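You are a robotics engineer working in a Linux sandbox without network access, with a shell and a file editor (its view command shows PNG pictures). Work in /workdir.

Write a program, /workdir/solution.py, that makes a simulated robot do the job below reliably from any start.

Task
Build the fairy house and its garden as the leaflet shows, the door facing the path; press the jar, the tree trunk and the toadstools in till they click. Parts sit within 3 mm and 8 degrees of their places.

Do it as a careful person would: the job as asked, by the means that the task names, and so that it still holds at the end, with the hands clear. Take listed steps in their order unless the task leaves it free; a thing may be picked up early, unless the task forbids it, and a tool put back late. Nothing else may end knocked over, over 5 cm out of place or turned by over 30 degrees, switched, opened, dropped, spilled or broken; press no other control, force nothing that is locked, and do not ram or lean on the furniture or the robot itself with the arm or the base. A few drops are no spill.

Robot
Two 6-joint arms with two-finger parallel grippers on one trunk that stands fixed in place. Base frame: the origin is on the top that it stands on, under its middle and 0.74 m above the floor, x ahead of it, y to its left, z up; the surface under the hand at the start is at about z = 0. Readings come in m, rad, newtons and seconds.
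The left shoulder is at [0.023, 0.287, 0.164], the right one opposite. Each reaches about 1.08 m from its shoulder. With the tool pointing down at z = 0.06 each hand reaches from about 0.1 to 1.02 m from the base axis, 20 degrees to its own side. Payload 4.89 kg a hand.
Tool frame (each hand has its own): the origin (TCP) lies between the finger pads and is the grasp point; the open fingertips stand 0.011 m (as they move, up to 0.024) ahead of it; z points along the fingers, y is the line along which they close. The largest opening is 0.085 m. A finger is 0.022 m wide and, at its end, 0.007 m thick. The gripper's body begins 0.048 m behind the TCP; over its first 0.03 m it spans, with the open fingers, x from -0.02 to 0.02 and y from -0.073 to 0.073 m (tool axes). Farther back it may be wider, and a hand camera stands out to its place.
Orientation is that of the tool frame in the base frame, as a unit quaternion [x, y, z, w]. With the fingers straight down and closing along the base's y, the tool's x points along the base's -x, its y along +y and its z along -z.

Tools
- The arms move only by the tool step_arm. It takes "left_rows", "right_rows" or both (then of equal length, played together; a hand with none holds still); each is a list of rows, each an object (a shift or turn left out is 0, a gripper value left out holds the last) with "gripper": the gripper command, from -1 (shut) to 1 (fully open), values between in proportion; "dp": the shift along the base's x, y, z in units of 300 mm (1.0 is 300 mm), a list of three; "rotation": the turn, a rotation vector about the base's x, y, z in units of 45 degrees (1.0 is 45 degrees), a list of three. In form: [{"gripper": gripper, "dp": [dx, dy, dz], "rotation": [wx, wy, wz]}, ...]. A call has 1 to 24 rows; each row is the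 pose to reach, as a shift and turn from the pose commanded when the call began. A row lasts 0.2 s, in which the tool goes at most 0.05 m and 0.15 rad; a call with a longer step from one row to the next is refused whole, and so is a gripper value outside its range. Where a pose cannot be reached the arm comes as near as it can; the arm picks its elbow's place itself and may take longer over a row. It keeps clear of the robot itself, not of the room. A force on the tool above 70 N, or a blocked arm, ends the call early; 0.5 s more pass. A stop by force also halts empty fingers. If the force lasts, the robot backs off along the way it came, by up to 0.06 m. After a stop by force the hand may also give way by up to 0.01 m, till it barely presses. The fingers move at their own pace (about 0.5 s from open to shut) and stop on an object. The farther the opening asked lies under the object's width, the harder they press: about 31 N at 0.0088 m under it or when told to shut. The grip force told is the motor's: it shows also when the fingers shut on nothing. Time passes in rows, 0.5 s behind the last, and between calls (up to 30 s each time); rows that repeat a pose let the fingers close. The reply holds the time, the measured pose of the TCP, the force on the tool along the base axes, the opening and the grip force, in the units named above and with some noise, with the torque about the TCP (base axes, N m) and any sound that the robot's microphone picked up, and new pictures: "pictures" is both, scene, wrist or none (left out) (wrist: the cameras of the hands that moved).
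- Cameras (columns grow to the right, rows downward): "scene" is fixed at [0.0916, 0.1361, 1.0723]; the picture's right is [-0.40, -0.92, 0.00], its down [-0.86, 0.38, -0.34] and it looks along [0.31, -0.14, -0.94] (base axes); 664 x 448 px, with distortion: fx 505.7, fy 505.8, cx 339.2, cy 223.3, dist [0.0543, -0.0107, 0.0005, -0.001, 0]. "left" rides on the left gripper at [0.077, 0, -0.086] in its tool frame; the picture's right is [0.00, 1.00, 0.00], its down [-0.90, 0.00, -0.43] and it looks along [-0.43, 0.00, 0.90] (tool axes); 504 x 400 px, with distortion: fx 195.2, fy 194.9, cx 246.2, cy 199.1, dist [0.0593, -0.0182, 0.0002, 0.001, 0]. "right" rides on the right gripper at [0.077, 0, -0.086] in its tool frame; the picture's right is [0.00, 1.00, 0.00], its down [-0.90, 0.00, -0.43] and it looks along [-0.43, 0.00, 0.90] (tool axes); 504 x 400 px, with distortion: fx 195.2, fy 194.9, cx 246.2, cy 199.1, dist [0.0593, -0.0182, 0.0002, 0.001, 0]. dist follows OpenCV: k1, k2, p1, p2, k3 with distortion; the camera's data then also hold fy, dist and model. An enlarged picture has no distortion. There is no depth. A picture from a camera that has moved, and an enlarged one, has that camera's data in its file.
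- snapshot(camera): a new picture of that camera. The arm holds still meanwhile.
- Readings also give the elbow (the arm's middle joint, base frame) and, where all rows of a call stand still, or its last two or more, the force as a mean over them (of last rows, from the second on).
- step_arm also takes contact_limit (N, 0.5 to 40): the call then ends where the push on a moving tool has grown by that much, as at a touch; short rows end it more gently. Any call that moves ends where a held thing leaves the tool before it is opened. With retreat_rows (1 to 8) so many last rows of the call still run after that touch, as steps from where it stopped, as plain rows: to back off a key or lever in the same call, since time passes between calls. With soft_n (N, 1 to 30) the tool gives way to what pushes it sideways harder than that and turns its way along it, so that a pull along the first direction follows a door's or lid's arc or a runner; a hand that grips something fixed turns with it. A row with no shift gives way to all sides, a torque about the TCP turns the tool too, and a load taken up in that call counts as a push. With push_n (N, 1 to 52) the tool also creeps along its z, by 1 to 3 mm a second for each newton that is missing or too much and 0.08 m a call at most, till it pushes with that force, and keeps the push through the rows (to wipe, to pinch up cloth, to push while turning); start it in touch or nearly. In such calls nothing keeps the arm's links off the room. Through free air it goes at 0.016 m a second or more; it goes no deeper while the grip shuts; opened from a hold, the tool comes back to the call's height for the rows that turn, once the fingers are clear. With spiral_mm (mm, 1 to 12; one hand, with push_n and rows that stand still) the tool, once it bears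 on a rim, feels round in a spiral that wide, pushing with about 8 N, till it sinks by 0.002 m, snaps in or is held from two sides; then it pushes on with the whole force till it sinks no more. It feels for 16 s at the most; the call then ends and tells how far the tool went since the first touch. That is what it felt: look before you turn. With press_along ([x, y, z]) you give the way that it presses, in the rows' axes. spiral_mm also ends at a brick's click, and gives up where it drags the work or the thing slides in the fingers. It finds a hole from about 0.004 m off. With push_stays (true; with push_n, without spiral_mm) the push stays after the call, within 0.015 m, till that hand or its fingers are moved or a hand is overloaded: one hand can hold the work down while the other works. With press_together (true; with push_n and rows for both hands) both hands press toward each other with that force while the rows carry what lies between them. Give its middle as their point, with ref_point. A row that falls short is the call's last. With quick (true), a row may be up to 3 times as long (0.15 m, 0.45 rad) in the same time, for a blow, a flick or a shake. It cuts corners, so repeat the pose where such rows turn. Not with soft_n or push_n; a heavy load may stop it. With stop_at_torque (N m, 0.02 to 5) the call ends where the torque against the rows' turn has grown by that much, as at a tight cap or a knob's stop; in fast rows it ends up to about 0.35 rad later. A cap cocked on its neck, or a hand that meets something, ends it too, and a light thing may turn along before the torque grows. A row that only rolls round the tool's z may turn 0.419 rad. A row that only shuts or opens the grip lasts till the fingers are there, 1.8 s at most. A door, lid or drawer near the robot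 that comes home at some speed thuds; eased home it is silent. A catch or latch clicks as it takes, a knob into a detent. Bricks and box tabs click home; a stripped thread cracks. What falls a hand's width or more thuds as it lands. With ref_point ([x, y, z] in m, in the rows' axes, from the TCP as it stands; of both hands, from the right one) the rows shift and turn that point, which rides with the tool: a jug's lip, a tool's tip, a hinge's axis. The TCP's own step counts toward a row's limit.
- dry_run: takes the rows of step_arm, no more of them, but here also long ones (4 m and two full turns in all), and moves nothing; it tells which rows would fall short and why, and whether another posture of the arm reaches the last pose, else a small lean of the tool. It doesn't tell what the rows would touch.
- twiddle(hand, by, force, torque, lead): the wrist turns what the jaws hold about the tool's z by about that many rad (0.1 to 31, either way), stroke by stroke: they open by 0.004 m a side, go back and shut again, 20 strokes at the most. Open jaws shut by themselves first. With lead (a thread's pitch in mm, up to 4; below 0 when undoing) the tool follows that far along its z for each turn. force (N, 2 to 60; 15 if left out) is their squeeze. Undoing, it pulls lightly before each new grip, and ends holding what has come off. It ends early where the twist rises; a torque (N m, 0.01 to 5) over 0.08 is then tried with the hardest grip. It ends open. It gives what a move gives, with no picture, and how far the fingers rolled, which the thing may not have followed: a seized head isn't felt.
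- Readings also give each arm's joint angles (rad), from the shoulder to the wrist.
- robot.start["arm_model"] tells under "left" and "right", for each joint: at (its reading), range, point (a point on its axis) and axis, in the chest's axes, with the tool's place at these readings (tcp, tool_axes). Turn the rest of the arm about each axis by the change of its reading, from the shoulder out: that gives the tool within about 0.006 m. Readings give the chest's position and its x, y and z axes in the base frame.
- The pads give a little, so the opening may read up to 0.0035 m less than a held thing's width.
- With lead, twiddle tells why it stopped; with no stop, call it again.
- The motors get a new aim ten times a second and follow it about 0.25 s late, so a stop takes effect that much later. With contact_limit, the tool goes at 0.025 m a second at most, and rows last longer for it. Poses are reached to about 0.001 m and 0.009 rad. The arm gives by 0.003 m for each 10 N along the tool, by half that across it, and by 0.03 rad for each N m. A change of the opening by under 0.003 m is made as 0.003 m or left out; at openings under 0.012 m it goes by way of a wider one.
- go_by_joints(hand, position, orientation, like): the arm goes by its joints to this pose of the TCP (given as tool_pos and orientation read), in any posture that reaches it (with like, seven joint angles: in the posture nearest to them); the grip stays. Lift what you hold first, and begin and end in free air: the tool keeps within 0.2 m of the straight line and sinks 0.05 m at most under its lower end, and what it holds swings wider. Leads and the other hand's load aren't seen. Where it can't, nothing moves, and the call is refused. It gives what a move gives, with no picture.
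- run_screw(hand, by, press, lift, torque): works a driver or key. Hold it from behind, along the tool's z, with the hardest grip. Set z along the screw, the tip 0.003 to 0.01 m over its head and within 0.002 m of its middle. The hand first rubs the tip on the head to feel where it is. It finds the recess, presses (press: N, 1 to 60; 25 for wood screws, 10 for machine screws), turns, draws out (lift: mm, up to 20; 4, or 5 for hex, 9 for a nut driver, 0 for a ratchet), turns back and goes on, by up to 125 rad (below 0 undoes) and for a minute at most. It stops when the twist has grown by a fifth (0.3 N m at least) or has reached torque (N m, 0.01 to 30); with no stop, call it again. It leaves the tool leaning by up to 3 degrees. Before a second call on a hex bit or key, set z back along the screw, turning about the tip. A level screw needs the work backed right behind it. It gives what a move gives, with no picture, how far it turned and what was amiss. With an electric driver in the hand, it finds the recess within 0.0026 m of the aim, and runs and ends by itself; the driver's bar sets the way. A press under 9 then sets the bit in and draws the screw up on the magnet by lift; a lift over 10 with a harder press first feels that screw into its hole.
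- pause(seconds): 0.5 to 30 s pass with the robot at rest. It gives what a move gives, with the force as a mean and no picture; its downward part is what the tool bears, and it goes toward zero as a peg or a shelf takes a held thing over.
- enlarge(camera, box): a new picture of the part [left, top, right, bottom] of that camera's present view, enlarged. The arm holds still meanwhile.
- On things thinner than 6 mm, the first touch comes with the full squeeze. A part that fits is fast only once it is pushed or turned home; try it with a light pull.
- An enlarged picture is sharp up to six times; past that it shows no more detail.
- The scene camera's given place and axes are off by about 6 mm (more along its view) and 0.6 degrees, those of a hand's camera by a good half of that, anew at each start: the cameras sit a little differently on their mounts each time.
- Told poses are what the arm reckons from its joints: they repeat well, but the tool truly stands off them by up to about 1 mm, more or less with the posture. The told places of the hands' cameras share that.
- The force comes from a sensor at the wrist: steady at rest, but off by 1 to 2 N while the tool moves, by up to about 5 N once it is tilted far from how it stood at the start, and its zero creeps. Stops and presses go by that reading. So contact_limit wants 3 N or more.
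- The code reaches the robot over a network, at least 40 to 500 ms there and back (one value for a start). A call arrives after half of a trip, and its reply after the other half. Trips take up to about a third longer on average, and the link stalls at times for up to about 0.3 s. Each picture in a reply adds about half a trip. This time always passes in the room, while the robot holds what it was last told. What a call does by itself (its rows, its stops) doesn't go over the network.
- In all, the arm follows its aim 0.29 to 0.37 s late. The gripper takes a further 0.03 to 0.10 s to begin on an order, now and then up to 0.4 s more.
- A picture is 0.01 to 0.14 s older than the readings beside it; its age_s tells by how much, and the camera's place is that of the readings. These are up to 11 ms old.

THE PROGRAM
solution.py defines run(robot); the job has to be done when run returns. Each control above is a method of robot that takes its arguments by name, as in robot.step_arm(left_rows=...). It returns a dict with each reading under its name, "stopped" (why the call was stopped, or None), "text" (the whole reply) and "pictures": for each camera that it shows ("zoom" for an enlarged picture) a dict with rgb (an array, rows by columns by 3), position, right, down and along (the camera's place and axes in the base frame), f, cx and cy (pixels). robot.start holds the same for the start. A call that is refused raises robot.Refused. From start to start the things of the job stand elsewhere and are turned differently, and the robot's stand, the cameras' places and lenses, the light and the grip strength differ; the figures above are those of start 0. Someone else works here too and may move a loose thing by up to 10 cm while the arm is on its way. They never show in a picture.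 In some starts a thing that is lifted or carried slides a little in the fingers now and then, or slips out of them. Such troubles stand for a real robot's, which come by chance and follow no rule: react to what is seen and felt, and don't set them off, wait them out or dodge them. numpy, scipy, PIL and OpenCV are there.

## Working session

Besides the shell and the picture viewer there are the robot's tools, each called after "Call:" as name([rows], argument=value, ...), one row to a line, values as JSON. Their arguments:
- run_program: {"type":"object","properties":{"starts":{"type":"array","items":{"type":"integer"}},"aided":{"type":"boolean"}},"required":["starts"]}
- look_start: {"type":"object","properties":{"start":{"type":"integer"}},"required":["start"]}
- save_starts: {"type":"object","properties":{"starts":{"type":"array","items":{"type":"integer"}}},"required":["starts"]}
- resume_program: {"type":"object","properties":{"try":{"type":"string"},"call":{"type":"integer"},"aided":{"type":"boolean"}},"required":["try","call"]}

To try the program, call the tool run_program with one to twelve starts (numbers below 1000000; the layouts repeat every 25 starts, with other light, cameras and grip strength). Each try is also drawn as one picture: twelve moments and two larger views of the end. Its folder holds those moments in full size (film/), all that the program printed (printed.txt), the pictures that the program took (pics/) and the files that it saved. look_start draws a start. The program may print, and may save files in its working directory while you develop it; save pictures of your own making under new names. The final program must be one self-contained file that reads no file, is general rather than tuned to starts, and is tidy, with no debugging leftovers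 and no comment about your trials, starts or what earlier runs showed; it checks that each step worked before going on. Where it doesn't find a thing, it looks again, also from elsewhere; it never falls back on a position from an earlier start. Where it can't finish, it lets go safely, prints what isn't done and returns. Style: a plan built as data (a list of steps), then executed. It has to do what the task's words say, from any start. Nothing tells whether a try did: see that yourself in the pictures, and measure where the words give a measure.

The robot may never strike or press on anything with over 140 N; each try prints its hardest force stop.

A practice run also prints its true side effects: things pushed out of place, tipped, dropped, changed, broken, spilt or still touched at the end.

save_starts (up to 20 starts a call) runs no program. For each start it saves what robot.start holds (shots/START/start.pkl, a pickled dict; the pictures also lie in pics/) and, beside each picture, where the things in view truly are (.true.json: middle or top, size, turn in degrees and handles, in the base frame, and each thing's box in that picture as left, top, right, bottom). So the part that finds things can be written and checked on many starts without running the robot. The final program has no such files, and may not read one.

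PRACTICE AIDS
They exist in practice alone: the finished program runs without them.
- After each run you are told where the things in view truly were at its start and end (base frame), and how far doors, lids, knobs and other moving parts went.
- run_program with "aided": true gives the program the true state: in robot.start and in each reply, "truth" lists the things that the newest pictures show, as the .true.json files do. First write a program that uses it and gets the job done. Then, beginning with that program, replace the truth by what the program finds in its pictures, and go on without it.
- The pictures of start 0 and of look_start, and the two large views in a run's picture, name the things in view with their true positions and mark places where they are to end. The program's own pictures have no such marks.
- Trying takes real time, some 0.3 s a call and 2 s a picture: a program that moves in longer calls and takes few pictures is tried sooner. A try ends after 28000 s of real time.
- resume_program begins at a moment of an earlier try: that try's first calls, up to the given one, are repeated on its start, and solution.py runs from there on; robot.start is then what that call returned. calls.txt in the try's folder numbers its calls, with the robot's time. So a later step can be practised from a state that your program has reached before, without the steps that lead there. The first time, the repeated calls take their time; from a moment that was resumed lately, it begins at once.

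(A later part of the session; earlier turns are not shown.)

```bash
cd /workdir; mkdir -p dev; cat > dev/mont.py <<'E'
import pickle, numpy as np, cv2, sys
ids=[int(a) for a in sys.argv[2:]]
ims=[]
for i in ids:
    s=pickle.load(open(f'shots/{i}/start.pkl','rb'))
    im=s['pictures']['scene']['rgb'][:,:,::-1].copy()
    cv2.putText(im,str(i),(5,25),0,0.9,(0,255,255),2)
    ims.append(im)
while len(ims)%3: ims.append(np.zeros_like(ims[0]))
cv2.imwrite(sys.argv[1],np.vstack([np.hstack(ims[i:i+3]) for i in range(0,len(ims),3)]))
E
python3 dev/mont.py dev/m0.png 0 1 2 3 4 5 6 7 8; 
python3 - <<'E'
import json,pickle
for i in range(12):
    d=json.load(open(f'shots/{i}/pics/000_scene.true.json'))
    s=pickle.load(open(f'shots/{i}/start.pkl','rb'))
    print('---',i,s['left_tool_pos'],s['right_tool_pos'],s['pictures']['scene']['position'],s['pictures']['scene']['f'],s['pictures']['left']['f'])
    for t in d['things']: print('  ',t['name'],t['centre'],t['size'],t['yaw'],t['tilt'],t['foot_top_z'],{k:v for k,v in t.items() if k not in('name','centre','size','yaw','tilt','foot_top_z','box')})
E
```

```text
--- 0 [0.5423, 0.1449, 0.275] [0.5792, -0.3534, 0.2752] [0.0916 0.1361 1.0723] 505.7 195.2
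   garden slab [0.428, 0.013, 0.016] [0.24, 0.17, 0.032] -91.0 0 [0.0, 0.032] {}
   small electric candle [0.326, 0.21, 0.037] [0.036, 0.036, 0.037] -3.0 0 [0.018, 0.055] {}
   spotted roof [0.413, 0.331, 0.043] [0.086, 0.086, 0.05] 96.0 0 [0.018, 0.068] {}
   chimney pot [0.263, 0.373, 0.022] [0.016, 0.016, 0.03] 119.0 1 [0.007, 0.037] {}
   tree crown [0.301, 0.331, 0.037] [0.043, 0.041, 0.038] 96.0 0 [0.018, 0.056] {}
   little bird [0.337, 0.281, 0.024] [0.016, 0.024, 0.034] -84.0 0 [0.007, 0.041] {}
   picket fence [0.262, -0.221, 0.029] [0.058, 0.006, 0.044] -91.0 0 [0.007, 0.051] {}
   picket fence [0.26, -0.315, 0.029] [0.058, 0.006, 0.044] -91.0 0 [0.007, 0.051] {}
   picket fence [0.317, -0.222, 0.029] [0.058, 0.006, 0.044] -91.0 0 [0.007, 0.051] {}
   picket fence [0.315, -0.316, 0.029] [0.058, 0.006, 0.044] -91.0 0 [0.007, 0.051] {}
   garden arch [0.436, -0.272, 0.042] [0.045, 0.009, 0.069] -91.0 0 [0.007, 0.076] {}
   cottage jar [0.444, 0.233, 0.047] [0.058, 0.058, 0.078] 136.0 90 [0.018, 0.076] {}
   tree trunk [0.378, 0.21, 0.043] [0.017, 0.017, 0.071] 96.0 0 [0.007, 0.078] {}
   toadstool [0.307, -0.151, 0.01] [0.026, 0.026, 0.042] 124.0 73 [-0.012, 0.031] {}
   toadstool [0.505, -0.231, 0.01] [0.026, 0.026, 0.042] -46.0 73 [-0.012, 0.031] {}
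   toadstool [0.375, -0.333, 0.028] [0.026, 0.026, 0.042] 89.0 0 [0.007, 0.049] {}
--- 1 [0.5546, 0.3867, 0.2779] [0.3856, -0.0461, 0.3291] [ 0.0201 -0.1726  1.0126] 410.0 195.2
   garden slab [0.297, 0.136, 0.016] [0.24, 0.17, 0.032] -5.0 0 [0.0, 0.032] {}
   small electric candle [0.193, 0.345, 0.037] [0.036, 0.036, 0.037] 86.0 0 [0.018, 0.055] {}
   spotted roof [0.338, 0.441, 0.043] [0.086, 0.086, 0.05] 86.0 0 [0.018, 0.068] {}
   chimney pot [0.177, 0.401, 0.022] [0.016, 0.016, 0.03] 86.0 0 [0.007, 0.037] {}
   tree crown [0.227, 0.461, 0.037] [0.043, 0.041, 0.038] 86.0 0 [0.018, 0.056] {}
   little bird [0.254, 0.405, 0.024] [0.016, 0.024, 0.034] -94.0 0 [0.007, 0.041] {}
   picket fence [0.175, -0.068, 0.029] [0.058, 0.006, 0.044] -90.0 0 [0.007, 0.051] {}
   picket fence [0.175, -0.162, 0.029] [0.058, 0.006, 0.044] -90.0 0 [0.007, 0.051] {}
   picket fence [0.23, -0.068, 0.029] [0.058, 0.006, 0.044] -90.0 0 [0.007, 0.051] {}
   picket fence [0.23, -0.162, 0.029] [0.058, 0.006, 0.044] -90.0 0 [0.007, 0.051] {}
   garden arch [0.35, -0.115, 0.042] [0.045, 0.009, 0.069] -90.0 0 [0.007, 0.076] {}
   cottage jar [0.344, 0.348, 0.057] [0.058, 0.058, 0.078] -59.0 0 [0.018, 0.096] {}
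   tree trunk [0.282, 0.328, 0.043] [0.017, 0.017, 0.071] 86.0 0 [0.007, 0.078] {}
   toadstool [0.459, -0.111, 0.01] [0.026, 0.026, 0.042] 15.0 73 [-0.012, 0.031] {}
   toadstool [0.29, -0.115, 0.028] [0.026, 0.026, 0.042] 90.0 0 [0.007, 0.049] {}
   toadstool [0.267, -0.281, 0.01] [0.026, 0.026, 0.042] -44.0 73 [-0.012, 0.031] {}
--- 2 [0.5574, 0.0616, 0.2791] [0.4666, -0.4007, 0.2717] [ 0.0448 -0.1332  1.075 ] 516.5 195.2
   garden slab [0.345, 0.0, 0.016] [0.24, 0.17, 0.032] -90.0 0 [0.0, 0.032] {}
   small electric candle [0.266, 0.201, 0.037] [0.036, 0.036, 0.037] 90.0 0 [0.018, 0.055] {}
   spotted roof [0.377, 0.312, 0.043] [0.086, 0.086, 0.05] 90.0 0 [0.018, 0.068] {}
   chimney pot [0.22, 0.26, 0.022] [0.016, 0.016, 0.03] 90.0 0 [0.007, 0.037] {}
   tree crown [0.265, 0.323, 0.037] [0.043, 0.041, 0.038] 90.0 0 [0.018, 0.056] {}
   little bird [0.184, 0.451, 0.008] [0.016, 0.024, 0.034] -130.0 107 [-0.006, 0.023] {}
   picket fence [0.225, -0.218, 0.029] [0.058, 0.006, 0.044] -90.0 0 [0.007, 0.051] {}
   picket fence [0.225, -0.312, 0.029] [0.058, 0.006, 0.044] -90.0 0 [0.007, 0.051] {}
   picket fence [0.28, -0.218, 0.029] [0.058, 0.006, 0.044] -90.0 0 [0.007, 0.051] {}
   picket fence [0.28, -0.312, 0.029] [0.058, 0.006, 0.044] -90.0 0 [0.007, 0.051] {}
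   garden arch [0.4, -0.265, 0.042] [0.045, 0.009, 0.069] -90.0 0 [0.007, 0.076] {}
   cottage jar [0.458, 0.117, 0.039] [0.058, 0.058, 0.078] -76.0 180 [0.0, 0.078] {}
   tree trunk [0.33, 0.195, 0.043] [0.017, 0.017, 0.071] 90.0 0 [0.007, 0.078] {}
   toadstool [0.34, -0.203, 0.028] [0.026, 0.026, 0.042] 90.0 0 [0.007, 0.049] {}
   toadstool [0.4, -0.144, 0.01] [0.026, 0.026, 0.042] 132.0 73 [-0.012, 0.031] {}
   toadstool [0.323, -0.405, 0.01] [0.026, 0.026, 0.042] -144.0 73 [-0.012, 0.031] {}
--- 3 [0.6503, 0.3393, 0.2854] [0.5373, -0.1625, 0.3368] [ 0.0933 -0.0216  1.0154] 355.5 195.2
   garden slab [0.395, 0.1, 0.016] [0.24, 0.17, 0.032] -90.0 0 [0.0, 0.032] {}
   small electric candle [0.333, 0.294, 0.037] [0.036, 0.036, 0.037] -156.0 0 [0.018, 0.055] {}
   spotted roof [0.424, 0.42, 0.043] [0.086, 0.086, 0.05] 93.0 0 [0.018, 0.068] {}
   chimney pot [0.271, 0.36, 0.022] [0.016, 0.016, 0.03] 93.0 0 [0.007, 0.037] {}
   tree crown [0.312, 0.425, 0.037] [0.043, 0.041, 0.038] 93.0 0 [0.018, 0.056] {}
   little bird [0.346, 0.374, 0.024] [0.016, 0.024, 0.034] -87.0 0 [0.007, 0.041] {}
   picket fence [0.27, -0.118, 0.029] [0.058, 0.006, 0.044] -93.0 0 [0.007, 0.051] {}
   picket fence [0.264, -0.212, 0.029] [0.058, 0.006, 0.044] -93.0 0 [0.007, 0.051] {}
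   picket fence [0.325, -0.122, 0.029] [0.058, 0.006, 0.044] -93.0 0 [0.007, 0.051] {}
   picket fence [0.319, -0.215, 0.029] [0.058, 0.006, 0.044] -93.0 0 [0.007, 0.051] {}
   garden arch [0.442, -0.175, 0.042] [0.045, 0.009, 0.069] -93.0 0 [0.007, 0.076] {}
   cottage jar [0.517, 0.275, 0.028] [0.058, 0.058, 0.078] -40.0 90 [-0.012, 0.069] {}
   tree trunk [0.384, 0.301, 0.043] [0.017, 0.017, 0.071] 93.0 0 [0.007, 0.078] {}
   toadstool [0.316, -0.054, 0.017] [0.026, 0.026, 0.042] 136.0 116 [-0.009, 0.043] {}
   toadstool [0.506, -0.128, 0.01] [0.026, 0.026, 0.042] 33.0 73 [-0.012, 0.031] {}
   toadstool [0.509, -0.212, 0.01] [0.026, 0.026, 0.042] -83.0 72 [-0.013, 0.033] {}
--- 4 [0.5325, 0.1784, 0.3008] [0.4803, -0.2887, 0.324] [-0.0507 -0.0417  1.3945] 597.2 195.2
   garden slab [0.356, 0.038, 0.016] [0.24, 0.17, 0.032] -95.0 0 [0.0, 0.032] {}
   small electric candle [0.281, 0.275, 0.037] [0.036, 0.036, 0.037] -52.0 0 [0.018, 0.055] {}
   spotted roof [0.381, 0.38, 0.043] [0.086, 0.086, 0.05] 94.0 0 [0.018, 0.068] {}
   chimney pot [0.228, 0.318, 0.022] [0.016, 0.016, 0.03] 94.0 0 [0.007, 0.037] {}
   tree crown [0.269, 0.384, 0.037] [0.043, 0.041, 0.038] 94.0 0 [0.018, 0.056] {}
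   little bird [0.303, 0.333, 0.024] [0.016, 0.024, 0.034] -86.0 0 [0.007, 0.041] {}
   picket fence [0.225, -0.168, 0.029] [0.058, 0.006, 0.044] -90.0 0 [0.007, 0.051] {}
   picket fence [0.225, -0.262, 0.029] [0.058, 0.006, 0.044] -90.0 0 [0.007, 0.051] {}
   picket fence [0.28, -0.168, 0.029] [0.058, 0.006, 0.044] -90.0 0 [0.007, 0.051] {}
   picket fence [0.28, -0.262, 0.029] [0.058, 0.006, 0.044] -90.0 0 [0.007, 0.051] {}
   garden arch [0.4, -0.215, 0.042] [0.045, 0.009, 0.069] -90.0 0 [0.007, 0.076] {}
   cottage jar [0.441, 0.24, 0.047] [0.058, 0.058, 0.078] -16.0 90 [0.018, 0.076] {}
   tree trunk [0.342, 0.26, 0.043] [0.017, 0.017, 0.071] 94.0 0 [0.007, 0.078] {}
   toadstool [0.385, -0.349, 0.01] [0.026, 0.026, 0.042] 107.0 73 [-0.012, 0.031] {}
   toadstool [0.34, -0.215, 0.028] [0.026, 0.026, 0.042] 90.0 0 [0.007, 0.049] {}
   toadstool [0.209, -0.352, 0.01] [0.026, 0.026, 0.042] -95.0 73 [-0.012, 0.031] {}
--- 5 [0.5822, 0.2733, 0.2592] [0.6456, -0.2339, 0.2555] [8.0000e-04 3.3000e-03 1.0238e+00] 512.7 195.2
   garden slab [0.427, 0.097, 0.016] [0.24, 0.17, 0.032] -92.0 0 [0.0, 0.032] {}
   small electric candle [0.315, 0.269, 0.037] [0.036, 0.036, 0.037] -151.0 0 [0.018, 0.055] {}
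   spotted roof [0.431, 0.408, 0.043] [0.086, 0.086, 0.05] 94.0 0 [0.018, 0.068] {}
   chimney pot [0.278, 0.344, 0.022] [0.016, 0.016, 0.03] 94.0 0 [0.007, 0.037] {}
   tree crown [0.318, 0.411, 0.037] [0.043, 0.041, 0.038] 94.0 0 [0.018, 0.056] {}
   little bird [0.353, 0.36, 0.024] [0.016, 0.024, 0.034] -86.0 0 [0.007, 0.041] {}
   picket fence [0.274, -0.129, 0.029] [0.058, 0.006, 0.044] -84.0 0 [0.007, 0.051] {}
   picket fence [0.284, -0.222, 0.029] [0.058, 0.006, 0.044] -84.0 0 [0.007, 0.051] {}
   picket fence [0.329, -0.123, 0.029] [0.058, 0.006, 0.044] -84.0 0 [0.007, 0.051] {}
   picket fence [0.339, -0.216, 0.029] [0.058, 0.006, 0.044] -84.0 0 [0.007, 0.051] {}
   garden arch [0.453, -0.156, 0.042] [0.045, 0.009, 0.069] -84.0 0 [0.007, 0.076] {}
   cottage jar [0.451, 0.317, 0.057] [0.058, 0.058, 0.078] -51.0 0 [0.018, 0.096] {}
   tree trunk [0.393, 0.288, 0.043] [0.017, 0.017, 0.071] 94.0 0 [0.007, 0.078] {}
   toadstool [0.386, -0.101, 0.028] [0.026, 0.026, 0.042] 96.0 0 [0.007, 0.049] {}
   toadstool [0.393, -0.163, 0.028] [0.026, 0.026, 0.042] 96.0 0 [0.007, 0.049] {}
   toadstool [0.4, -0.224, 0.028] [0.026, 0.026, 0.042] 96.0 0 [0.007, 0.049] {}
--- 6 [0.49, 0.3833, 0.2483] [0.5599, -0.0426, 0.2782] [0.0758 0.0345 1.0244] 487.9 195.2
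   garden slab [0.393, 0.175, 0.016] [0.24, 0.17, 0.032] -91.0 0 [0.0, 0.032] {}
   small electric candle [0.322, 0.42, 0.037] [0.036, 0.036, 0.037] 158.0 0 [0.018, 0.055] {}
   spotted roof [0.419, 0.476, 0.043] [0.086, 0.086, 0.05] 90.0 0 [0.018, 0.068] {}
   chimney pot [0.262, 0.424, 0.022] [0.016, 0.016, 0.03] 90.0 0 [0.007, 0.037] {}
   tree crown [0.307, 0.487, 0.037] [0.043, 0.041, 0.038] 90.0 0 [0.018, 0.056] {}
   little bird [0.498, 0.448, 0.017] [0.016, 0.024, 0.034] 25.0 0 [0.0, 0.034] {}
   picket fence [0.275, -0.068, 0.029] [0.058, 0.006, 0.044] -90.0 0 [0.007, 0.051] {}
   picket fence [0.275, -0.162, 0.029] [0.058, 0.006, 0.044] -90.0 0 [0.007, 0.051] {}
   picket fence [0.33, -0.068, 0.029] [0.058, 0.006, 0.044] -90.0 0 [0.007, 0.051] {}
   picket fence [0.33, -0.162, 0.029] [0.058, 0.006, 0.044] -90.0 0 [0.007, 0.051] {}
   garden arch [0.45, -0.115, 0.042] [0.045, 0.009, 0.069] -90.0 0 [0.007, 0.076] {}
   cottage jar [0.452, 0.377, 0.047] [0.058, 0.058, 0.078] 33.0 90 [0.018, 0.076] {}
   tree trunk [0.372, 0.359, 0.043] [0.017, 0.017, 0.071] 90.0 0 [0.007, 0.078] {}
   toadstool [0.385, 0.029, 0.021] [0.026, 0.026, 0.042] 90.0 180 [0.0, 0.042] {}
   toadstool [0.3, -0.251, 0.01] [0.026, 0.026, 0.042] -147.0 73 [-0.012, 0.031] {}
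   toadstool [0.512, -0.109, 0.01] [0.026, 0.026, 0.042] 45.0 73 [-0.012, 0.031] {}
--- 7 [0.4848, 0.4379, 0.3476] [0.5502, -0.1124, 0.2805] [-0.0887  1.1508  0.806 ] 597.2 195.2
   garden slab [0.417, 0.137, 0.016] [0.24, 0.17, 0.032] 95.0 0 [0.0, 0.032] {}
   small electric candle [0.25, 0.332, 0.037] [0.036, 0.036, 0.037] -44.0 0 [0.018, 0.055] {}
   spotted roof [0.413, 0.445, 0.043] [0.086, 0.086, 0.05] 92.0 0 [0.018, 0.068] {}
   chimney pot [0.33, 0.528, 0.015] [0.016, 0.016, 0.03] -25.0 0 [0.0, 0.03] {}
   tree crown [0.301, 0.452, 0.037] [0.043, 0.041, 0.038] 92.0 0 [0.018, 0.056] {}
   little bird [0.334, 0.4, 0.024] [0.016, 0.024, 0.034] -88.0 0 [0.007, 0.041] {}
   picket fence [0.275, -0.068, 0.029] [0.058, 0.006, 0.044] -90.0 0 [0.007, 0.051] {}
   picket fence [0.275, -0.162, 0.029] [0.058, 0.006, 0.044] -90.0 0 [0.007, 0.051] {}
   picket fence [0.33, -0.068, 0.029] [0.058, 0.006, 0.044] -90.0 0 [0.007, 0.051] {}
   picket fence [0.33, -0.162, 0.029] [0.058, 0.006, 0.044] -90.0 0 [0.007, 0.051] {}
   garden arch [0.45, -0.115, 0.042] [0.045, 0.009, 0.069] -90.0 0 [0.007, 0.076] {}
   cottage jar [0.446, 0.34, 0.047] [0.058, 0.058, 0.078] 27.0 90 [0.018, 0.076] {}
   tree trunk [0.37, 0.326, 0.043] [0.017, 0.017, 0.071] 92.0 0 [0.007, 0.078] {}
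   toadstool [0.5, -0.178, 0.016] [0.026, 0.026, 0.042] -12.0 110 [-0.006, 0.038] {}
   toadstool [0.531, -0.087, 0.01] [0.026, 0.026, 0.042] -77.0 73 [-0.012, 0.031] {}
   toadstool [0.427, -0.267, 0.01] [0.026, 0.026, 0.042] 31.0 72 [-0.014, 0.034] {}
--- 8 [0.617, 0.5087, 0.2646] [0.4628, -0.1064, 0.3389] [ 0.1392 -0.0104  1.0589] 379.2 195.2
   garden slab [0.395, 0.15, 0.016] [0.24, 0.17, 0.032] -90.0 0 [0.0, 0.032] {}
   small electric candle [0.331, 0.403, 0.037] [0.036, 0.036, 0.037] 10.0 0 [0.018, 0.055] {}
   spotted roof [0.434, 0.477, 0.043] [0.086, 0.086, 0.05] 82.0 0 [0.018, 0.068] {}
   chimney pot [0.34, 0.324, 0.008] [0.016, 0.016, 0.03] 172.0 88 [-0.004, 0.019] {}
   tree crown [0.325, 0.503, 0.037] [0.043, 0.041, 0.038] 82.0 0 [0.018, 0.056] {}
   little bird [0.348, 0.446, 0.024] [0.016, 0.024, 0.034] -98.0 0 [0.007, 0.041] {}
   picket fence [0.275, -0.068, 0.029] [0.058, 0.006, 0.044] -90.0 0 [0.007, 0.051] {}
   picket fence [0.275, -0.162, 0.029] [0.058, 0.006, 0.044] -90.0 0 [0.007, 0.051] {}
   picket fence [0.33, -0.068, 0.029] [0.058, 0.006, 0.044] -90.0 0 [0.007, 0.051] {}
   picket fence [0.33, -0.162, 0.029] [0.058, 0.006, 0.044] -90.0 0 [0.007, 0.051] {}
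   garden arch [0.45, -0.115, 0.042] [0.045, 0.009, 0.069] -90.0 0 [0.007, 0.076] {}
   cottage jar [0.457, 0.335, 0.047] [0.058, 0.058, 0.078] 131.0 90 [0.018, 0.076] {}
   tree trunk [0.371, 0.367, 0.043] [0.017, 0.017, 0.071] 82.0 0 [0.007, 0.078] {}
   toadstool [0.361, 0.015, 0.022] [0.026, 0.026, 0.042] 67.0 168 [-0.002, 0.046] {}
   toadstool [0.495, -0.046, 0.01] [0.026, 0.026, 0.042] -68.0 73 [-0.012, 0.031] {}
   toadstool [0.399, -0.233, 0.01] [0.026, 0.026, 0.042] -122.0 73 [-0.014, 0.033] {}
--- 9 [0.5585, 0.053, 0.2561] [0.4309, -0.3591, 0.3471] [ 0.0672 -0.1688  1.0555] 457.2 195.2
   garden slab [0.365, -0.058, 0.016] [0.24, 0.17, 0.032] -85.0 0 [0.0, 0.032] {}
   small electric candle [0.243, 0.191, 0.037] [0.036, 0.036, 0.037] 87.0 0 [0.018, 0.055] {}
   spotted roof [0.377, 0.262, 0.043] [0.086, 0.086, 0.05] 90.0 0 [0.018, 0.068] {}
   chimney pot [0.23, 0.089, 0.008] [0.016, 0.016, 0.03] -18.0 88 [-0.002, 0.017] {}
   tree crown [0.265, 0.273, 0.037] [0.043, 0.041, 0.038] 90.0 0 [0.018, 0.056] {}
   little bird [0.256, 0.325, 0.017] [0.016, 0.024, 0.034] 139.0 0 [0.0, 0.034] {}
   picket fence [0.225, -0.268, 0.029] [0.058, 0.006, 0.044] -90.0 0 [0.007, 0.051] {}
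   picket fence [0.225, -0.362, 0.029] [0.058, 0.006, 0.044] -90.0 0 [0.007, 0.051] {}
   picket fence [0.28, -0.268, 0.029] [0.058, 0.006, 0.044] -90.0 0 [0.007, 0.051] {}
   picket fence [0.28, -0.362, 0.029] [0.058, 0.006, 0.044] -90.0 0 [0.007, 0.051] {}
   garden arch [0.4, -0.315, 0.042] [0.045, 0.009, 0.069] -90.0 0 [0.007, 0.076] {}
   cottage jar [0.486, 0.17, 0.029] [0.058, 0.058, 0.078] -2.0 90 [-0.004, 0.062] {}
   tree trunk [0.33, 0.145, 0.043] [0.017, 0.017, 0.071] 90.0 0 [0.007, 0.078] {}
   toadstool [0.54, -0.333, 0.01] [0.026, 0.026, 0.042] 49.0 73 [-0.012, 0.031] {}
   toadstool [0.34, -0.315, 0.028] [0.026, 0.026, 0.042] 90.0 0 [0.007, 0.049] {}
   toadstool [0.451, -0.347, 0.01] [0.026, 0.026, 0.042] -72.0 73 [-0.012, 0.031] {}
--- 10 [0.4739, 0.0284, 0.3094] [0.4275, -0.3635, 0.3032] [0.0431 0.0958 1.0356] 562.6 195.2
   garden slab [0.345, -0.05, 0.016] [0.24, 0.17, 0.032] -90.0 0 [0.0, 0.032] {}
   small electric candle [0.21, 0.148, 0.037] [0.036, 0.036, 0.037] 58.0 0 [0.018, 0.055] {}
   spotted roof [0.377, 0.262, 0.043] [0.086, 0.086, 0.05] 90.0 0 [0.018, 0.068] {}
   chimney pot [0.285, 0.326, 0.015] [0.016, 0.016, 0.03] 162.0 0 [0.0, 0.03] {}
   tree crown [0.265, 0.273, 0.037] [0.043, 0.041, 0.038] 90.0 0 [0.018, 0.056] {}
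   little bird [0.295, 0.103, 0.017] [0.016, 0.024, 0.034] 113.0 0 [0.0, 0.034] {}
   picket fence [0.225, -0.268, 0.029] [0.058, 0.006, 0.044] -90.0 0 [0.007, 0.051] {}
   picket fence [0.225, -0.362, 0.029] [0.058, 0.006, 0.044] -90.0 0 [0.007, 0.051] {}
   picket fence [0.28, -0.268, 0.029] [0.058, 0.006, 0.044] -90.0 0 [0.007, 0.051] {}
   picket fence [0.28, -0.362, 0.029] [0.058, 0.006, 0.044] -90.0 0 [0.007, 0.051] {}
   garden arch [0.4, -0.315, 0.042] [0.045, 0.009, 0.069] -90.0 0 [0.007, 0.076] {}
   cottage jar [0.402, 0.117, 0.047] [0.058, 0.058, 0.078] -40.0 90 [0.018, 0.076] {}
   tree trunk [0.33, 0.145, 0.043] [0.017, 0.017, 0.071] 90.0 0 [0.007, 0.078] {}
   toadstool [0.289, -0.435, 0.01] [0.026, 0.026, 0.042] 35.0 73 [-0.014, 0.033] {}
   toadstool [0.327, -0.2, 0.016] [0.026, 0.026, 0.042] 85.0 108 [-0.006, 0.038] {}
   toadstool [0.485, -0.373, 0.01] [0.026, 0.026, 0.042] -27.0 73 [-0.012, 0.031] {}
--- 11 [0.5373, 0.2794, 0.321] [0.5259, -0.1963, 0.3165] [0.2132 0.8244 0.7075] 516.4 195.2
   garden slab [0.392, 0.04, 0.016] [0.24, 0.17, 0.032] 179.0 0 [0.0, 0.032] {}
   small electric candle [0.323, 0.33, 0.037] [0.036, 0.036, 0.037] -32.0 0 [0.018, 0.055] {}
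   spotted roof [0.419, 0.424, 0.043] [0.086, 0.086, 0.05] 89.0 0 [0.018, 0.068] {}
   chimney pot [0.261, 0.375, 0.022] [0.016, 0.016, 0.03] 89.0 0 [0.007, 0.037] {}
   tree crown [0.307, 0.437, 0.037] [0.043, 0.041, 0.038] 89.0 0 [0.018, 0.056] {}
   little bird [0.347, 0.251, 0.017] [0.016, 0.024, 0.034] -126.0 0 [0.0, 0.034] {}
   picket fence [0.275, -0.118, 0.029] [0.058, 0.006, 0.044] -90.0 0 [0.007, 0.051] {}
   picket fence [0.275, -0.212, 0.029] [0.058, 0.006, 0.044] -90.0 0 [0.007, 0.051] {}
   picket fence [0.33, -0.118, 0.029] [0.058, 0.006, 0.044] -90.0 0 [0.007, 0.051] {}
   picket fence [0.33, -0.212, 0.029] [0.058, 0.006, 0.044] -90.0 0 [0.007, 0.051] {}
   garden arch [0.45, -0.165, 0.042] [0.045, 0.009, 0.069] -90.0 0 [0.007, 0.076] {}
   cottage jar [0.46, 0.292, 0.047] [0.058, 0.058, 0.078] 149.0 90 [0.018, 0.076] {}
   tree trunk [0.37, 0.308, 0.043] [0.017, 0.017, 0.071] 89.0 0 [0.007, 0.078] {}
   toadstool [0.39, -0.103, 0.028] [0.026, 0.026, 0.042] 90.0 0 [0.007, 0.049] {}
   toadstool [0.466, -0.308, 0.01] [0.026, 0.026, 0.042] 6.0 72 [-0.011, 0.031] {}
   toadstool [0.402, -0.282, 0.01] [0.026, 0.026, 0.042] -39.0 73 [-0.012, 0.031] {}
```

View /workdir/dev/m0.png

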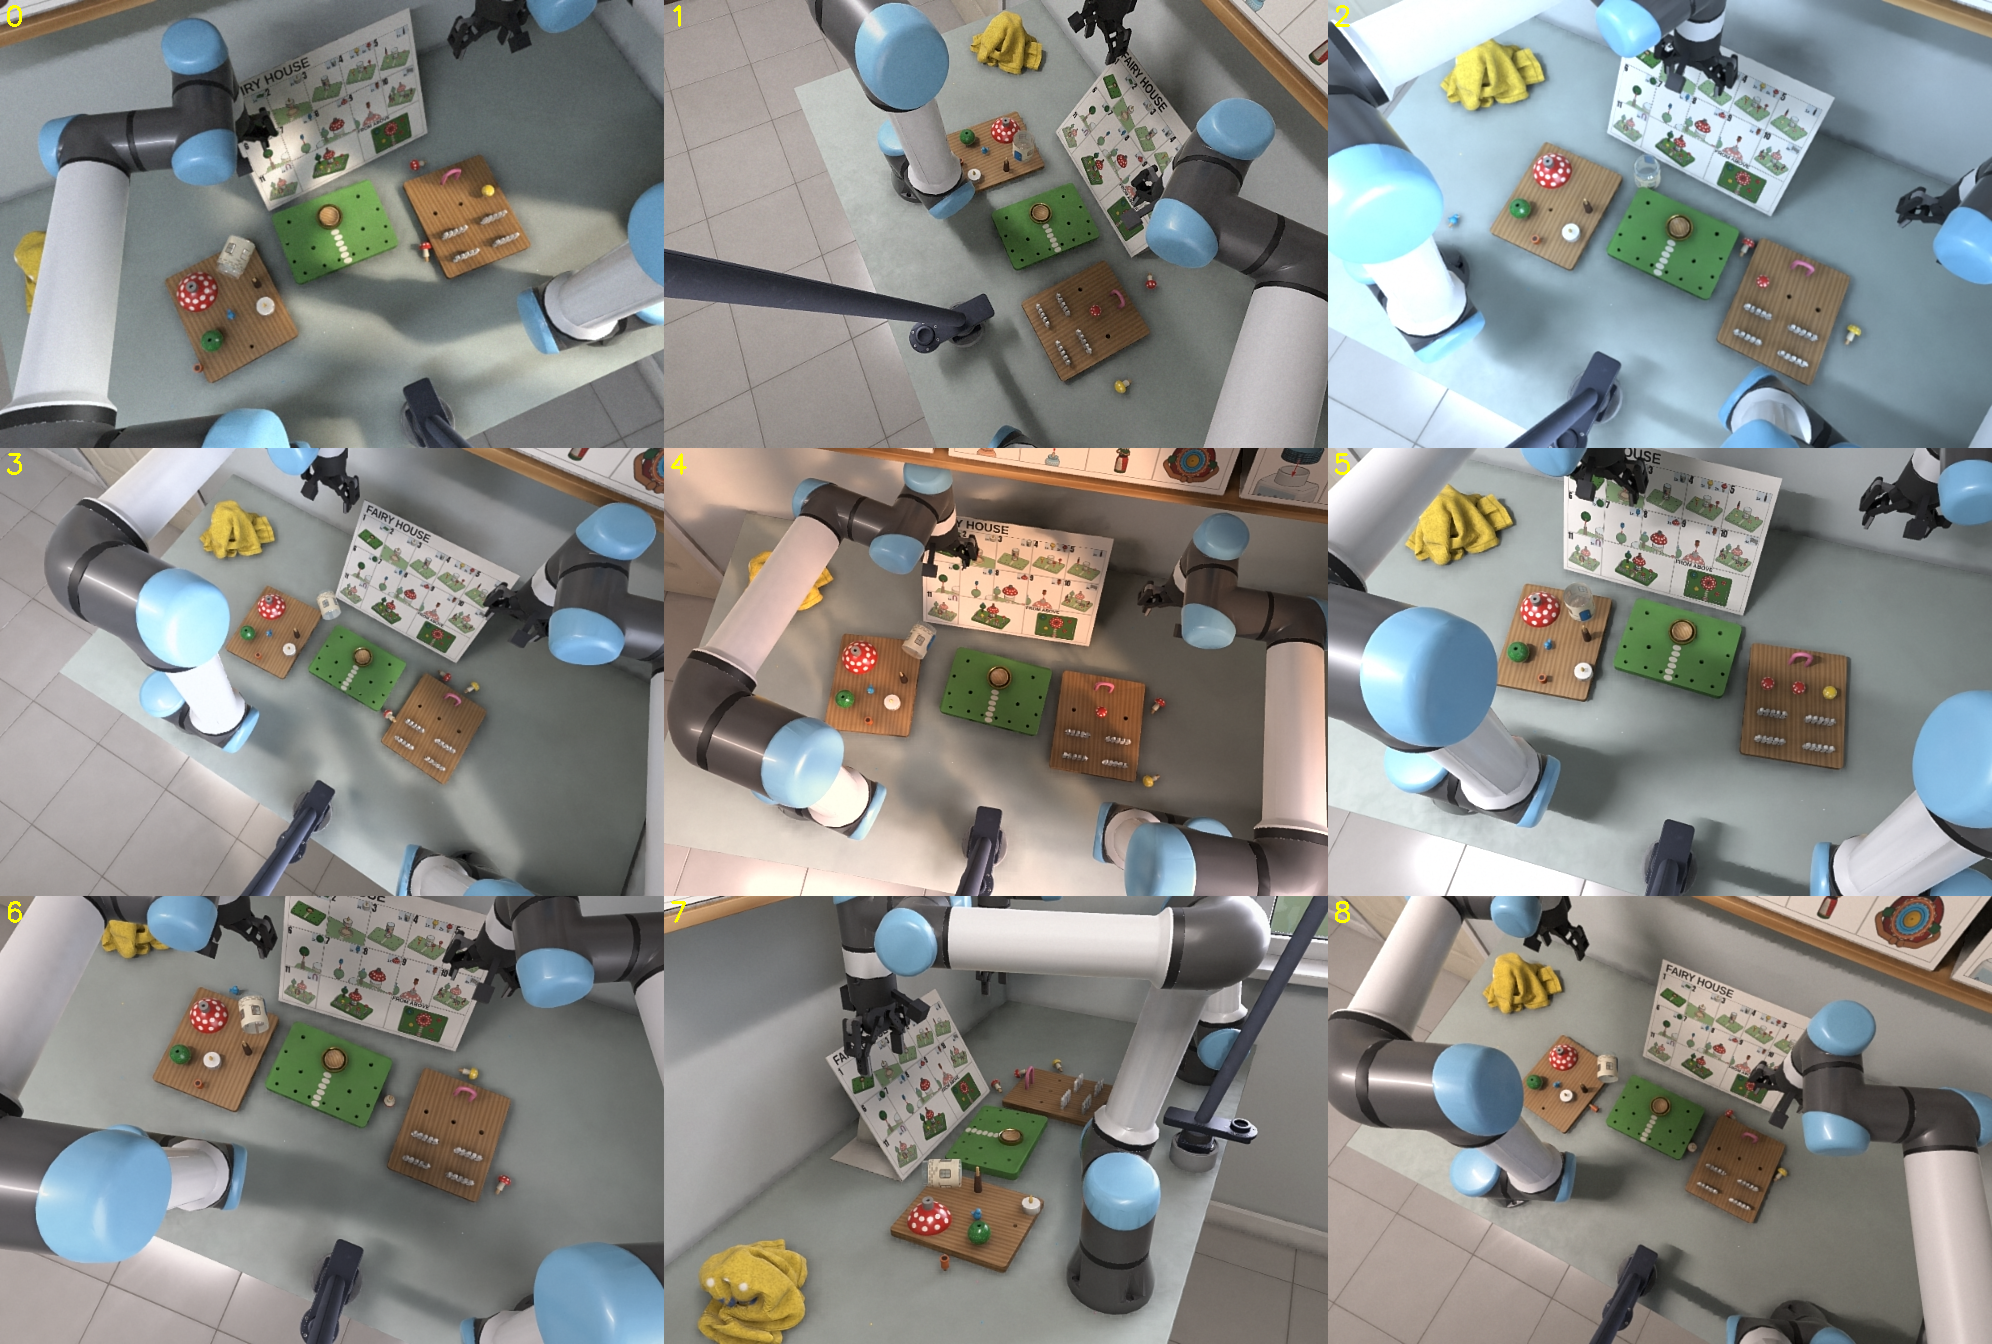

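```bash
cd /workdir; python3 - <<'E'
import json,pickle
for i in range(25):
    th={}
    for c in ['scene','left','right']:
        d=json.load(open(f'shots/{i}/pics/000_{c}.true.json'))
        for t in d['things']: th[(t['name'],tuple(t['centre']))]=t
    s=pickle.load(open(f'shots/{i}/start.pkl','rb'))
    out=[]
    for (n,c),t in th.items():
        if n=='garden slab' or n=='cottage jar' or n=='toadstool' or (n in('chimney pot','little bird') and t['foot_top_z'][0]!=0.007) or (n not in ('chimney pot','little bird') and (t['tilt']>2 or t['foot_top_z'][0]<0.005)):
            out.append(f"{n.split()[-1][:4]}({c[0]:.2f},{c[1]:.2f},{c[2]:.3f}|{t['yaw']:.0f},{t['tilt']})")
    print(i,len(th),s['pictures']['scene']['position'].round(2),int(s['pictures']['scene']['f']),' '.join(out))
E
```

```text
0 16 [0.09 0.14 1.07] 505 slab(0.43,0.01,0.016|-91,0) jar(0.44,0.23,0.047|136,90) toad(0.31,-0.15,0.010|124,73) toad(0.51,-0.23,0.010|-46,73) toad(0.38,-0.33,0.028|89,0)
1 16 [ 0.02 -0.17  1.01] 410 slab(0.30,0.14,0.016|-5,0) jar(0.34,0.35,0.057|-59,0) toad(0.46,-0.11,0.010|15,73) toad(0.29,-0.12,0.028|90,0) toad(0.27,-0.28,0.010|-44,73)
2 16 [ 0.04 -0.13  1.08] 516 slab(0.34,0.00,0.016|-90,0) bird(0.18,0.45,0.008|-130,107) jar(0.46,0.12,0.039|-76,180) toad(0.34,-0.20,0.028|90,0) toad(0.40,-0.14,0.010|132,73) toad(0.32,-0.41,0.010|-144,73)
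3 16 [ 0.09 -0.02  1.02] 355 slab(0.40,0.10,0.016|-90,0) jar(0.52,0.28,0.028|-40,90) toad(0.32,-0.05,0.017|136,116) toad(0.51,-0.13,0.010|33,73) toad(0.51,-0.21,0.010|-83,72)
4 16 [-0.05 -0.04  1.39] 597 slab(0.36,0.04,0.016|-95,0) jar(0.44,0.24,0.047|-16,90) toad(0.39,-0.35,0.010|107,73) toad(0.34,-0.21,0.028|90,0) toad(0.21,-0.35,0.010|-95,73)
5 16 [0.   0.   1.02] 512 slab(0.43,0.10,0.016|-92,0) jar(0.45,0.32,0.057|-51,0) toad(0.39,-0.10,0.028|96,0) toad(0.39,-0.16,0.028|96,0) toad(0.40,-0.22,0.028|96,0)
6 16 [0.08 0.03 1.02] 487 slab(0.39,0.17,0.016|-91,0) bird(0.50,0.45,0.017|25,0) jar(0.45,0.38,0.047|33,90) toad(0.39,0.03,0.021|90,180) toad(0.30,-0.25,0.010|-147,73) toad(0.51,-0.11,0.010|45,73)
7 16 [-0.09  1.15  0.81] 597 slab(0.42,0.14,0.016|95,0) pot(0.33,0.53,0.015|-25,0) jar(0.45,0.34,0.047|27,90) toad(0.50,-0.18,0.016|-12,110) toad(0.53,-0.09,0.010|-77,73) toad(0.43,-0.27,0.010|31,72)
8 16 [ 0.14 -0.01  1.06] 379 slab(0.40,0.15,0.016|-90,0) pot(0.34,0.32,0.008|172,88) jar(0.46,0.34,0.047|131,90) toad(0.36,0.01,0.022|67,168) toad(0.49,-0.05,0.010|-68,73) toad(0.40,-0.23,0.010|-122,73)
9 16 [ 0.07 -0.17  1.06] 457 slab(0.36,-0.06,0.016|-85,0) pot(0.23,0.09,0.008|-18,88) bird(0.26,0.33,0.017|139,0) jar(0.49,0.17,0.029|-2,90) toad(0.54,-0.33,0.010|49,73) toad(0.34,-0.32,0.028|90,0) toad(0.45,-0.35,0.010|-72,73)
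10 16 [0.04 0.1  1.04] 562 slab(0.34,-0.05,0.016|-90,0) pot(0.28,0.33,0.015|162,0) bird(0.29,0.10,0.017|113,0) jar(0.40,0.12,0.047|-40,90) toad(0.29,-0.43,0.010|35,73) toad(0.33,-0.20,0.016|85,108) toad(0.48,-0.37,0.010|-27,73)
11 16 [0.21 0.82 0.71] 516 slab(0.39,0.04,0.016|179,0) bird(0.35,0.25,0.017|-126,0) jar(0.46,0.29,0.047|149,90) toad(0.39,-0.10,0.028|90,0) toad(0.47,-0.31,0.010|6,72) toad(0.40,-0.28,0.010|-39,73)
12 16 [0.14 0.05 1.04] 422 slab(0.40,0.06,0.016|-87,0) bird(0.35,0.42,0.017|178,0) jar(0.49,0.26,0.047|-27,90) toad(0.39,-0.15,0.028|90,0) toad(0.47,-0.09,0.010|36,73) toad(0.29,-0.34,0.010|89,72)
13 16 [ 0.13 -0.03  1.06] 439 slab(0.45,0.10,0.016|89,0) pot(0.33,0.25,0.015|-14,0) bird(0.29,0.48,0.008|-146,88) jar(0.43,0.32,0.047|0,90) toad(0.44,-0.05,0.010|12,73) toad(0.36,-0.33,0.010|-38,73) toad(0.39,-0.23,0.028|90,0)
14 16 [-0.08  0.07  1.06] 597 slab(0.33,0.06,0.016|-91,0) pot(0.21,0.44,0.008|174,88) jar(0.36,0.27,0.057|-54,0) toad(0.24,-0.34,0.010|-64,73) toad(0.37,-0.35,0.010|-46,73) toad(0.24,-0.10,0.010|-152,73)
15 16 [-0.    0.02  1.05] 595 slab(0.29,0.00,0.016|-90,0) pot(0.23,0.14,0.008|1,88) bird(0.34,0.41,0.017|73,0) jar(0.37,0.18,0.047|106,90) toad(0.28,-0.19,0.028|90,0) toad(0.39,-0.27,0.010|50,73) toad(0.38,-0.15,0.010|88,73)
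16 16 [ 0.02 -0.12  1.07] 597 slab(0.28,0.00,0.016|-92,0) pot(0.32,0.15,0.015|-32,0) bird(0.23,0.37,0.017|-156,0) jar(0.43,0.22,0.029|-7,90) toad(0.52,-0.31,0.010|40,73) toad(0.40,-0.26,0.016|-5,109) toad(0.27,-0.14,0.010|133,73)
17 16 [0.01 0.27 1.02] 474 slab(0.36,0.05,0.016|-79,0) jar(0.39,0.27,0.057|-55,0) toad(0.32,-0.33,0.010|60,74) toad(0.33,-0.21,0.028|89,0) toad(0.43,-0.32,0.010|-101,73)
18 16 [ 0.07 -0.01  1.08] 597 slab(0.33,-0.05,0.016|-89,0) pot(0.23,0.34,0.008|167,88) jar(0.42,0.16,0.047|154,91) toad(0.35,-0.20,0.010|-138,73) toad(0.34,-0.32,0.028|90,0) toad(0.29,-0.42,0.010|149,72)
19 16 [0.06 0.06 1.04] 499 slab(0.35,0.12,0.016|179,0) jar(0.38,0.28,0.047|147,90) toad(0.35,-0.05,0.028|88,0) toad(0.38,-0.25,0.021|-95,146) toad(0.27,-0.25,0.010|-64,73)
20 16 [ 0.06 -0.14  1.  ] 424 slab(0.34,0.05,0.016|-90,0) bird(0.40,0.20,0.017|-170,0) jar(0.39,0.27,0.057|-55,0) toad(0.49,-0.17,0.010|-126,72) toad(0.33,-0.10,0.010|22,73) toad(0.34,-0.28,0.028|90,0)
21 16 [-0.06  0.69  0.69] 597 slab(0.40,0.06,0.016|-88,0) bird(0.37,0.43,0.009|-156,103) jar(0.44,0.27,0.057|-54,0) toad(0.32,-0.10,0.010|-94,73) toad(0.46,-0.11,0.010|-118,73) toad(0.46,-0.34,0.010|-131,73) leaf(0.61,0.02,0.133|-89,0)
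22 16 [ 0.06 -0.13  0.98] 490 slab(0.45,0.10,0.016|-89,0) pot(0.36,0.26,0.015|-145,0) jar(0.45,0.33,0.047|-119,90) toad(0.30,-0.04,0.010|-175,73) toad(0.27,-0.28,0.010|-21,73) toad(0.39,-0.23,0.028|90,0)
23 16 [ 0.13 -0.08  1.07] 459 slab(0.40,0.03,0.016|180,0) pot(0.28,0.38,0.015|76,0) jar(0.55,0.21,0.028|-5,90) toad(0.40,-0.20,0.028|90,0) toad(0.51,-0.20,0.015|-44,100) toad(0.40,-0.32,0.028|90,0)
24 16 [ 0.04 -0.14  1.03] 436 slab(0.34,-0.05,0.016|-90,0) pot(0.44,0.30,0.015|-94,0) jar(0.39,0.15,0.047|89,90) toad(0.29,-0.20,0.010|-13,73) toad(0.41,-0.19,0.010|60,73) toad(0.49,-0.34,0.010|-133,72)
```

```bash
cd /workdir; cat > solution.py <<'E'
import numpy as np, cv2, pickle
from scipy.spatial.transform import Rotation as Rot
def run(robot):
    s=robot.start
    print(s.keys()); print(s.get('truth'))
    n=8
    L=np.array([0.40,0.55,0.35])-np.array(s['left_tool_pos']); R=np.array([0.40,-0.55,0.35])-np.array(s['right_tool_pos'])
    n=12
    r=robot.step_arm(left_rows=[{'dp':list(L*(i+1)/n/0.3)} for i in range(n)],right_rows=[{'dp':list(R*(i+1)/n/0.3)} for i in range(n)],pictures='both')
    print(r['text'])
    print(r.keys())
    for x in (240,320):
        for y in (10,90):
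            r=robot.enlarge(camera='scene',box=[x,y-10,x+130,y+90])
            print(r['text'],{k:(v if k!='rgb' else v.shape) for k,v in r['pictures']['zoom'].items()})
    r=robot.enlarge(camera='scene',box=[228,0,458,180])
    r=robot.enlarge(camera='scene',box=[270,140,430,260])
    r=robot.enlarge(camera='scene',box=[150,120,300,260])
    r=robot.enlarge(camera='scene',box=[400,180,540,330])
E
```

```text
(no output)
```

Call:
run_program(starts=[5], aided=true)

```text
start 5: the program ran to its end; ended at 9 s after 9 calls; force stops 0; side effects: none; picture: runs/004_start5/film.png
truly, at the start (base frame, m): garden slab middle [0.427, 0.097, 0.016], turned -92.0 degrees; small electric candle middle [0.315, 0.269, 0.037], turned -151.0 degrees; spotted roof middle [0.431, 0.408, 0.043], turned 94.0 degrees; chimney pot middle [0.278, 0.344, 0.022], turned 94.0 degrees; tree crown middle [0.318, 0.411, 0.037], turned 94.0 degrees; little bird middle [0.353, 0.36, 0.024], turned -86.0 degrees; picket fence middle [0.274, -0.129, 0.029], turned -84.0 degrees; picket fence middle [0.284, -0.222, 0.029], turned -84.0 degrees; picket fence middle [0.329, -0.123, 0.029], turned -84.0 degrees; picket fence middle [0.339, -0.216, 0.029], turned -84.0 degrees; garden arch middle [0.453, -0.156, 0.042], turned -84.0 degrees; cottage jar middle [0.451, 0.317, 0.057], turned -51.0 degrees; tree trunk middle [0.393, 0.288, 0.043], turned 94.0 degrees; toadstool middle [0.386, -0.101, 0.028], turned 96.0 degrees; toadstool middle [0.393, -0.163, 0.028], turned 96.0 degrees; toadstool middle [0.4, -0.224, 0.028], turned 96.0 degrees
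truly, at the end (base frame, m): garden slab middle [0.427, 0.097, 0.016], turned -92.0 degrees; small electric candle middle [0.315, 0.269, 0.037], turned -151.0 degrees; spotted roof middle [0.431, 0.408, 0.043], turned 94.0 degrees; chimney pot middle [0.278, 0.344, 0.022], turned 94.0 degrees; tree crown middle [0.318, 0.411, 0.037], turned 94.0 degrees; little bird middle [0.353, 0.36, 0.024], turned -86.0 degrees; picket fence middle [0.274, -0.129, 0.029], turned -84.0 degrees; picket fence middle [0.284, -0.222, 0.029], turned -84.0 degrees; picket fence middle [0.329, -0.123, 0.029], turned -84.0 degrees; picket fence middle [0.339, -0.216, 0.029], turned -84.0 degrees; garden arch middle [0.453, -0.156, 0.042], turned -84.0 degrees; cottage jar middle [0.451, 0.317, 0.057], turned -51.0 degrees; tree trunk middle [0.393, 0.288, 0.043], turned 94.0 degrees; toadstool middle [0.386, -0.101, 0.028], turned 96.0 degrees; toadstool middle [0.393, -0.163, 0.028], turned 96.0 degrees; toadstool middle [0.4, -0.224, 0.028], turned 96.0 degrees
001]
left_force: [0.6, 0.2, 0.1]
left_ft_torque: [-0.02, 0.07, -0.01]
left_width: 0.0852
left_gripper_force: 0.1
left_joint angles: [-0.744, -0.367, 0.0, 1.857, 1.491, 1.567, -0.744]
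left_elbow: [-0.0472, 0.312, 0.5611]
right_tool_pos: [0.3995, -0.5501, 0.3502]
right_orientation: [0.0, 1.0, 0.002, 0.002]
right_force: [0.3, 0.8, 0.2]
right_ft_torque: [-0.12, 0.06, 0.01]
right_width: 0.0852
right_gripper_force: 0.1
right_joint angles: [-0.745, -0.368, 0.0, 1.859, 1.491, 1.567, -0.747]
right_elbow: [-0.0481, -0.3109, 0.5608]
left joints allow a turn about the tool's z of: [2.269, -3.665]
right joints allow a turn about the tool's z of: [3.665, -2.269]
chest position: [0.0, -0.0002, 0.1639]
chest axes: [[1.0, 0.0, 0.0], [0.0, 1.0, 0.0], [0.0, 0.0, 1.0]]
dict_keys(['stopped', 'text', 't', 'left_tool_pos', 'left_orientation', 'left_force', 'left_ft_torque', 'left_width', 'left_gripper_force', 'left_joint angles', 'left_elbow', 'right_tool_pos', 'right_orientation', 'right_force', 'right_ft_torque', 'right_width', 'right_gripper_force', 'right_joint angles', 'right_elbow', "left joints allow a turn about the tool's z of", "right joints allow a turn about the tool's z of", 'chest position', 'chest axes', 'truth', 'pictures'])
4.53 times; it has an f, cx and cy of its own {'position': array([8.0000e-04, 3.3000e-03, 1.0238e+00]), 'right': array([ 0.2595, -0.9657,  0.    ]), 'down': array([-0.902 , -0.2424, -0.3572]), 'along': array([ 0.345 ,  0.0927, -0.934 ]), 'f': 2325.0, 'cx': 485.8, 'cy': 1003.2, 'age_s': 0.073, 'rgb': (447, 664, 3)}
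4.49 times; it has an f, cx and cy of its own {'position': array([8.0000e-04, 3.3000e-03, 1.0238e+00]), 'right': array([ 0.2595, -0.9657,  0.    ]), 'down': array([-0.902 , -0.2424, -0.3572]), 'along': array([ 0.345 ,  0.0927, -0.934 ]), 'f': 2300.7, 'cx': 484.7, 'cy': 640.5, 'age_s': 0.046, 'rgb': (447, 664, 3)}
4.53 times; it has an f, cx and cy of its own {'position': array([8.0000e-04, 3.3000e-03, 1.0238e+00]), 'right': array([ 0.2595, -0.9657,  0.    ]), 'down': array([-0.902 , -0.2424, -0.3572]), 'along': array([ 0.345 ,  0.0927, -0.934 ]), 'f': 2325.0, 'cx': 125.1, 'cy': 1003.2, 'age_s': 0.101, 'rgb': (447, 664, 3)}
4.49 times; it has an f, cx and cy of its own {'position': array([8.0000e-04, 3.3000e-03, 1.0238e+00]), 'right': array([ 0.2595, -0.9657,  0.    ]), 'down': array([-0.902 , -0.2424, -0.3572]), 'along': array([ 0.345 ,  0.0927, -0.934 ]), 'f': 2302.5, 'cx': 126.7, 'cy': 641.0, 'age_s': 0.068, 'rgb': (447, 664, 3)}
```

```bash
cd /workdir; ls -R runs/004_start5; cat runs/004_start5/calls.txt; head -c 1500 runs/004_start5/printed.txt; cd runs/004_start5/pics; python3 -c "
import cv2,numpy as np,glob
f=sorted(glob.glob('*zoom*.png'));print(f)
im=[cv2.imread(x) for x in f]
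cv2.imwrite('/workdir/dev/a.png',np.vstack([np.hstack([im[0],im[2]]),np.hstack([im[1],im[3]])]))
"
```

```text
runs/004_start5:
calls.txt
film
film.png
pics
printed.txt
solution.py

runs/004_start5/film:
00_0s.png
01_0s.png
02_3s.png
03_3s.png
04_3s.png
05_3s.png
06_8s.png
07_8s.png
08_8s.png
09_8s.png
10_9s.png
11_9s.png

runs/004_start5/pics:
000_left.json
000_left.png
000_right.json
000_right.png
000_scene.json
000_scene.png
001_left.json
001_left.png
001_right.json
001_right.png
001_scene.json
001_scene.png
002_zoom.json
002_zoom.png
003_zoom.json
003_zoom.png
004_zoom.json
004_zoom.png
005_zoom.json
005_zoom.png
006_zoom.json
006_zoom.png
007_zoom.json
007_zoom.png
008_zoom.json
008_zoom.png
009_zoom.json
009_zoom.png
1 3.2 s step_arm
2 4.2 s enlarge
3 5.0 s enlarge
4 5.5 s enlarge
5 6.1 s enlarge
6 6.7 s enlarge
7 7.3 s enlarge
8 7.9 s enlarge
9 8.5 s enlarge
dict_keys(['stopped', 'text', 't', 'left_tool_pos', 'left_orientation', 'left_force', 'left_ft_torque', 'left_width', 'left_gripper_force', 'left_joint angles', 'left_elbow', 'right_tool_pos', 'right_orientation', 'right_force', 'right_ft_torque', 'right_width', 'right_gripper_force', 'right_joint angles', 'right_elbow', 'chest position', 'chest axes', 'truth', 'pictures', 'arm_model'])
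[{'name': 'garden slab', 'centre': [0.427, 0.097, 0.016], 'size': [0.24, 0.17, 0.032], 'yaw': -92.0, 'tilt': 0, 'foot_top_z': [0.0, 0.032]}, {'name': 'small electric candle', 'centre': [0.315, 0.269, 0.037], 'size': [0.036, 0.036, 0.037], 'yaw': -151.0, 'tilt': 0, 'foot_top_z': [0.018, 0.055]}, {'name': 'spotted roof', 'centre': [0.431, 0.408, 0.043], 'size': [0.086, 0.086, 0.05], 'yaw': 94.0, 'tilt': 0, 'foot_top_z': [0.018, 0.068]}, {'name': 'chimney pot', 'centre': [0.278, 0.344, 0.022], 'size': [0.016, 0.016, 0.03], 'yaw': 94.0, 'tilt': 0, 'foot_top_z': [0.007, 0.037]}, {'name': 'tree crown', 'centre': [0.318, 0.411, 0.037], 'size': [0.043, 0.041, 0.038], 'yaw': 94.0, 'tilt': 0, 'foot_top_z': [0.018, 0.056]}, {'name': 'little bird', 'centre': [0.353, 0.36, 0.024], 'size': [0.016, 0.024, 0.034], 'yaw': -86.0, 'tilt': 0, 'foot_top_z': [0.007, 0.041]}, {'name': 'picket fence', 'centre': [0.274, -0.129, 0.029], 'size': [0.058, 0.006, 0.044], 'yaw': -84.0, 'tilt': 0, 'foot_top_z': [0.007, 0.051]}, {'name': 'picket fence', 'centre': [0.284, -0.222, 0.029], 'size': [0.058, 0.006, 0.044], 'yaw': -['002_zoom.png', '003_zoom.png', '004_zoom.png', '005_zoom.png', '006_zoom.png', '007_zoom.png', '008_zoom.png', '009_zoom.png']
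```

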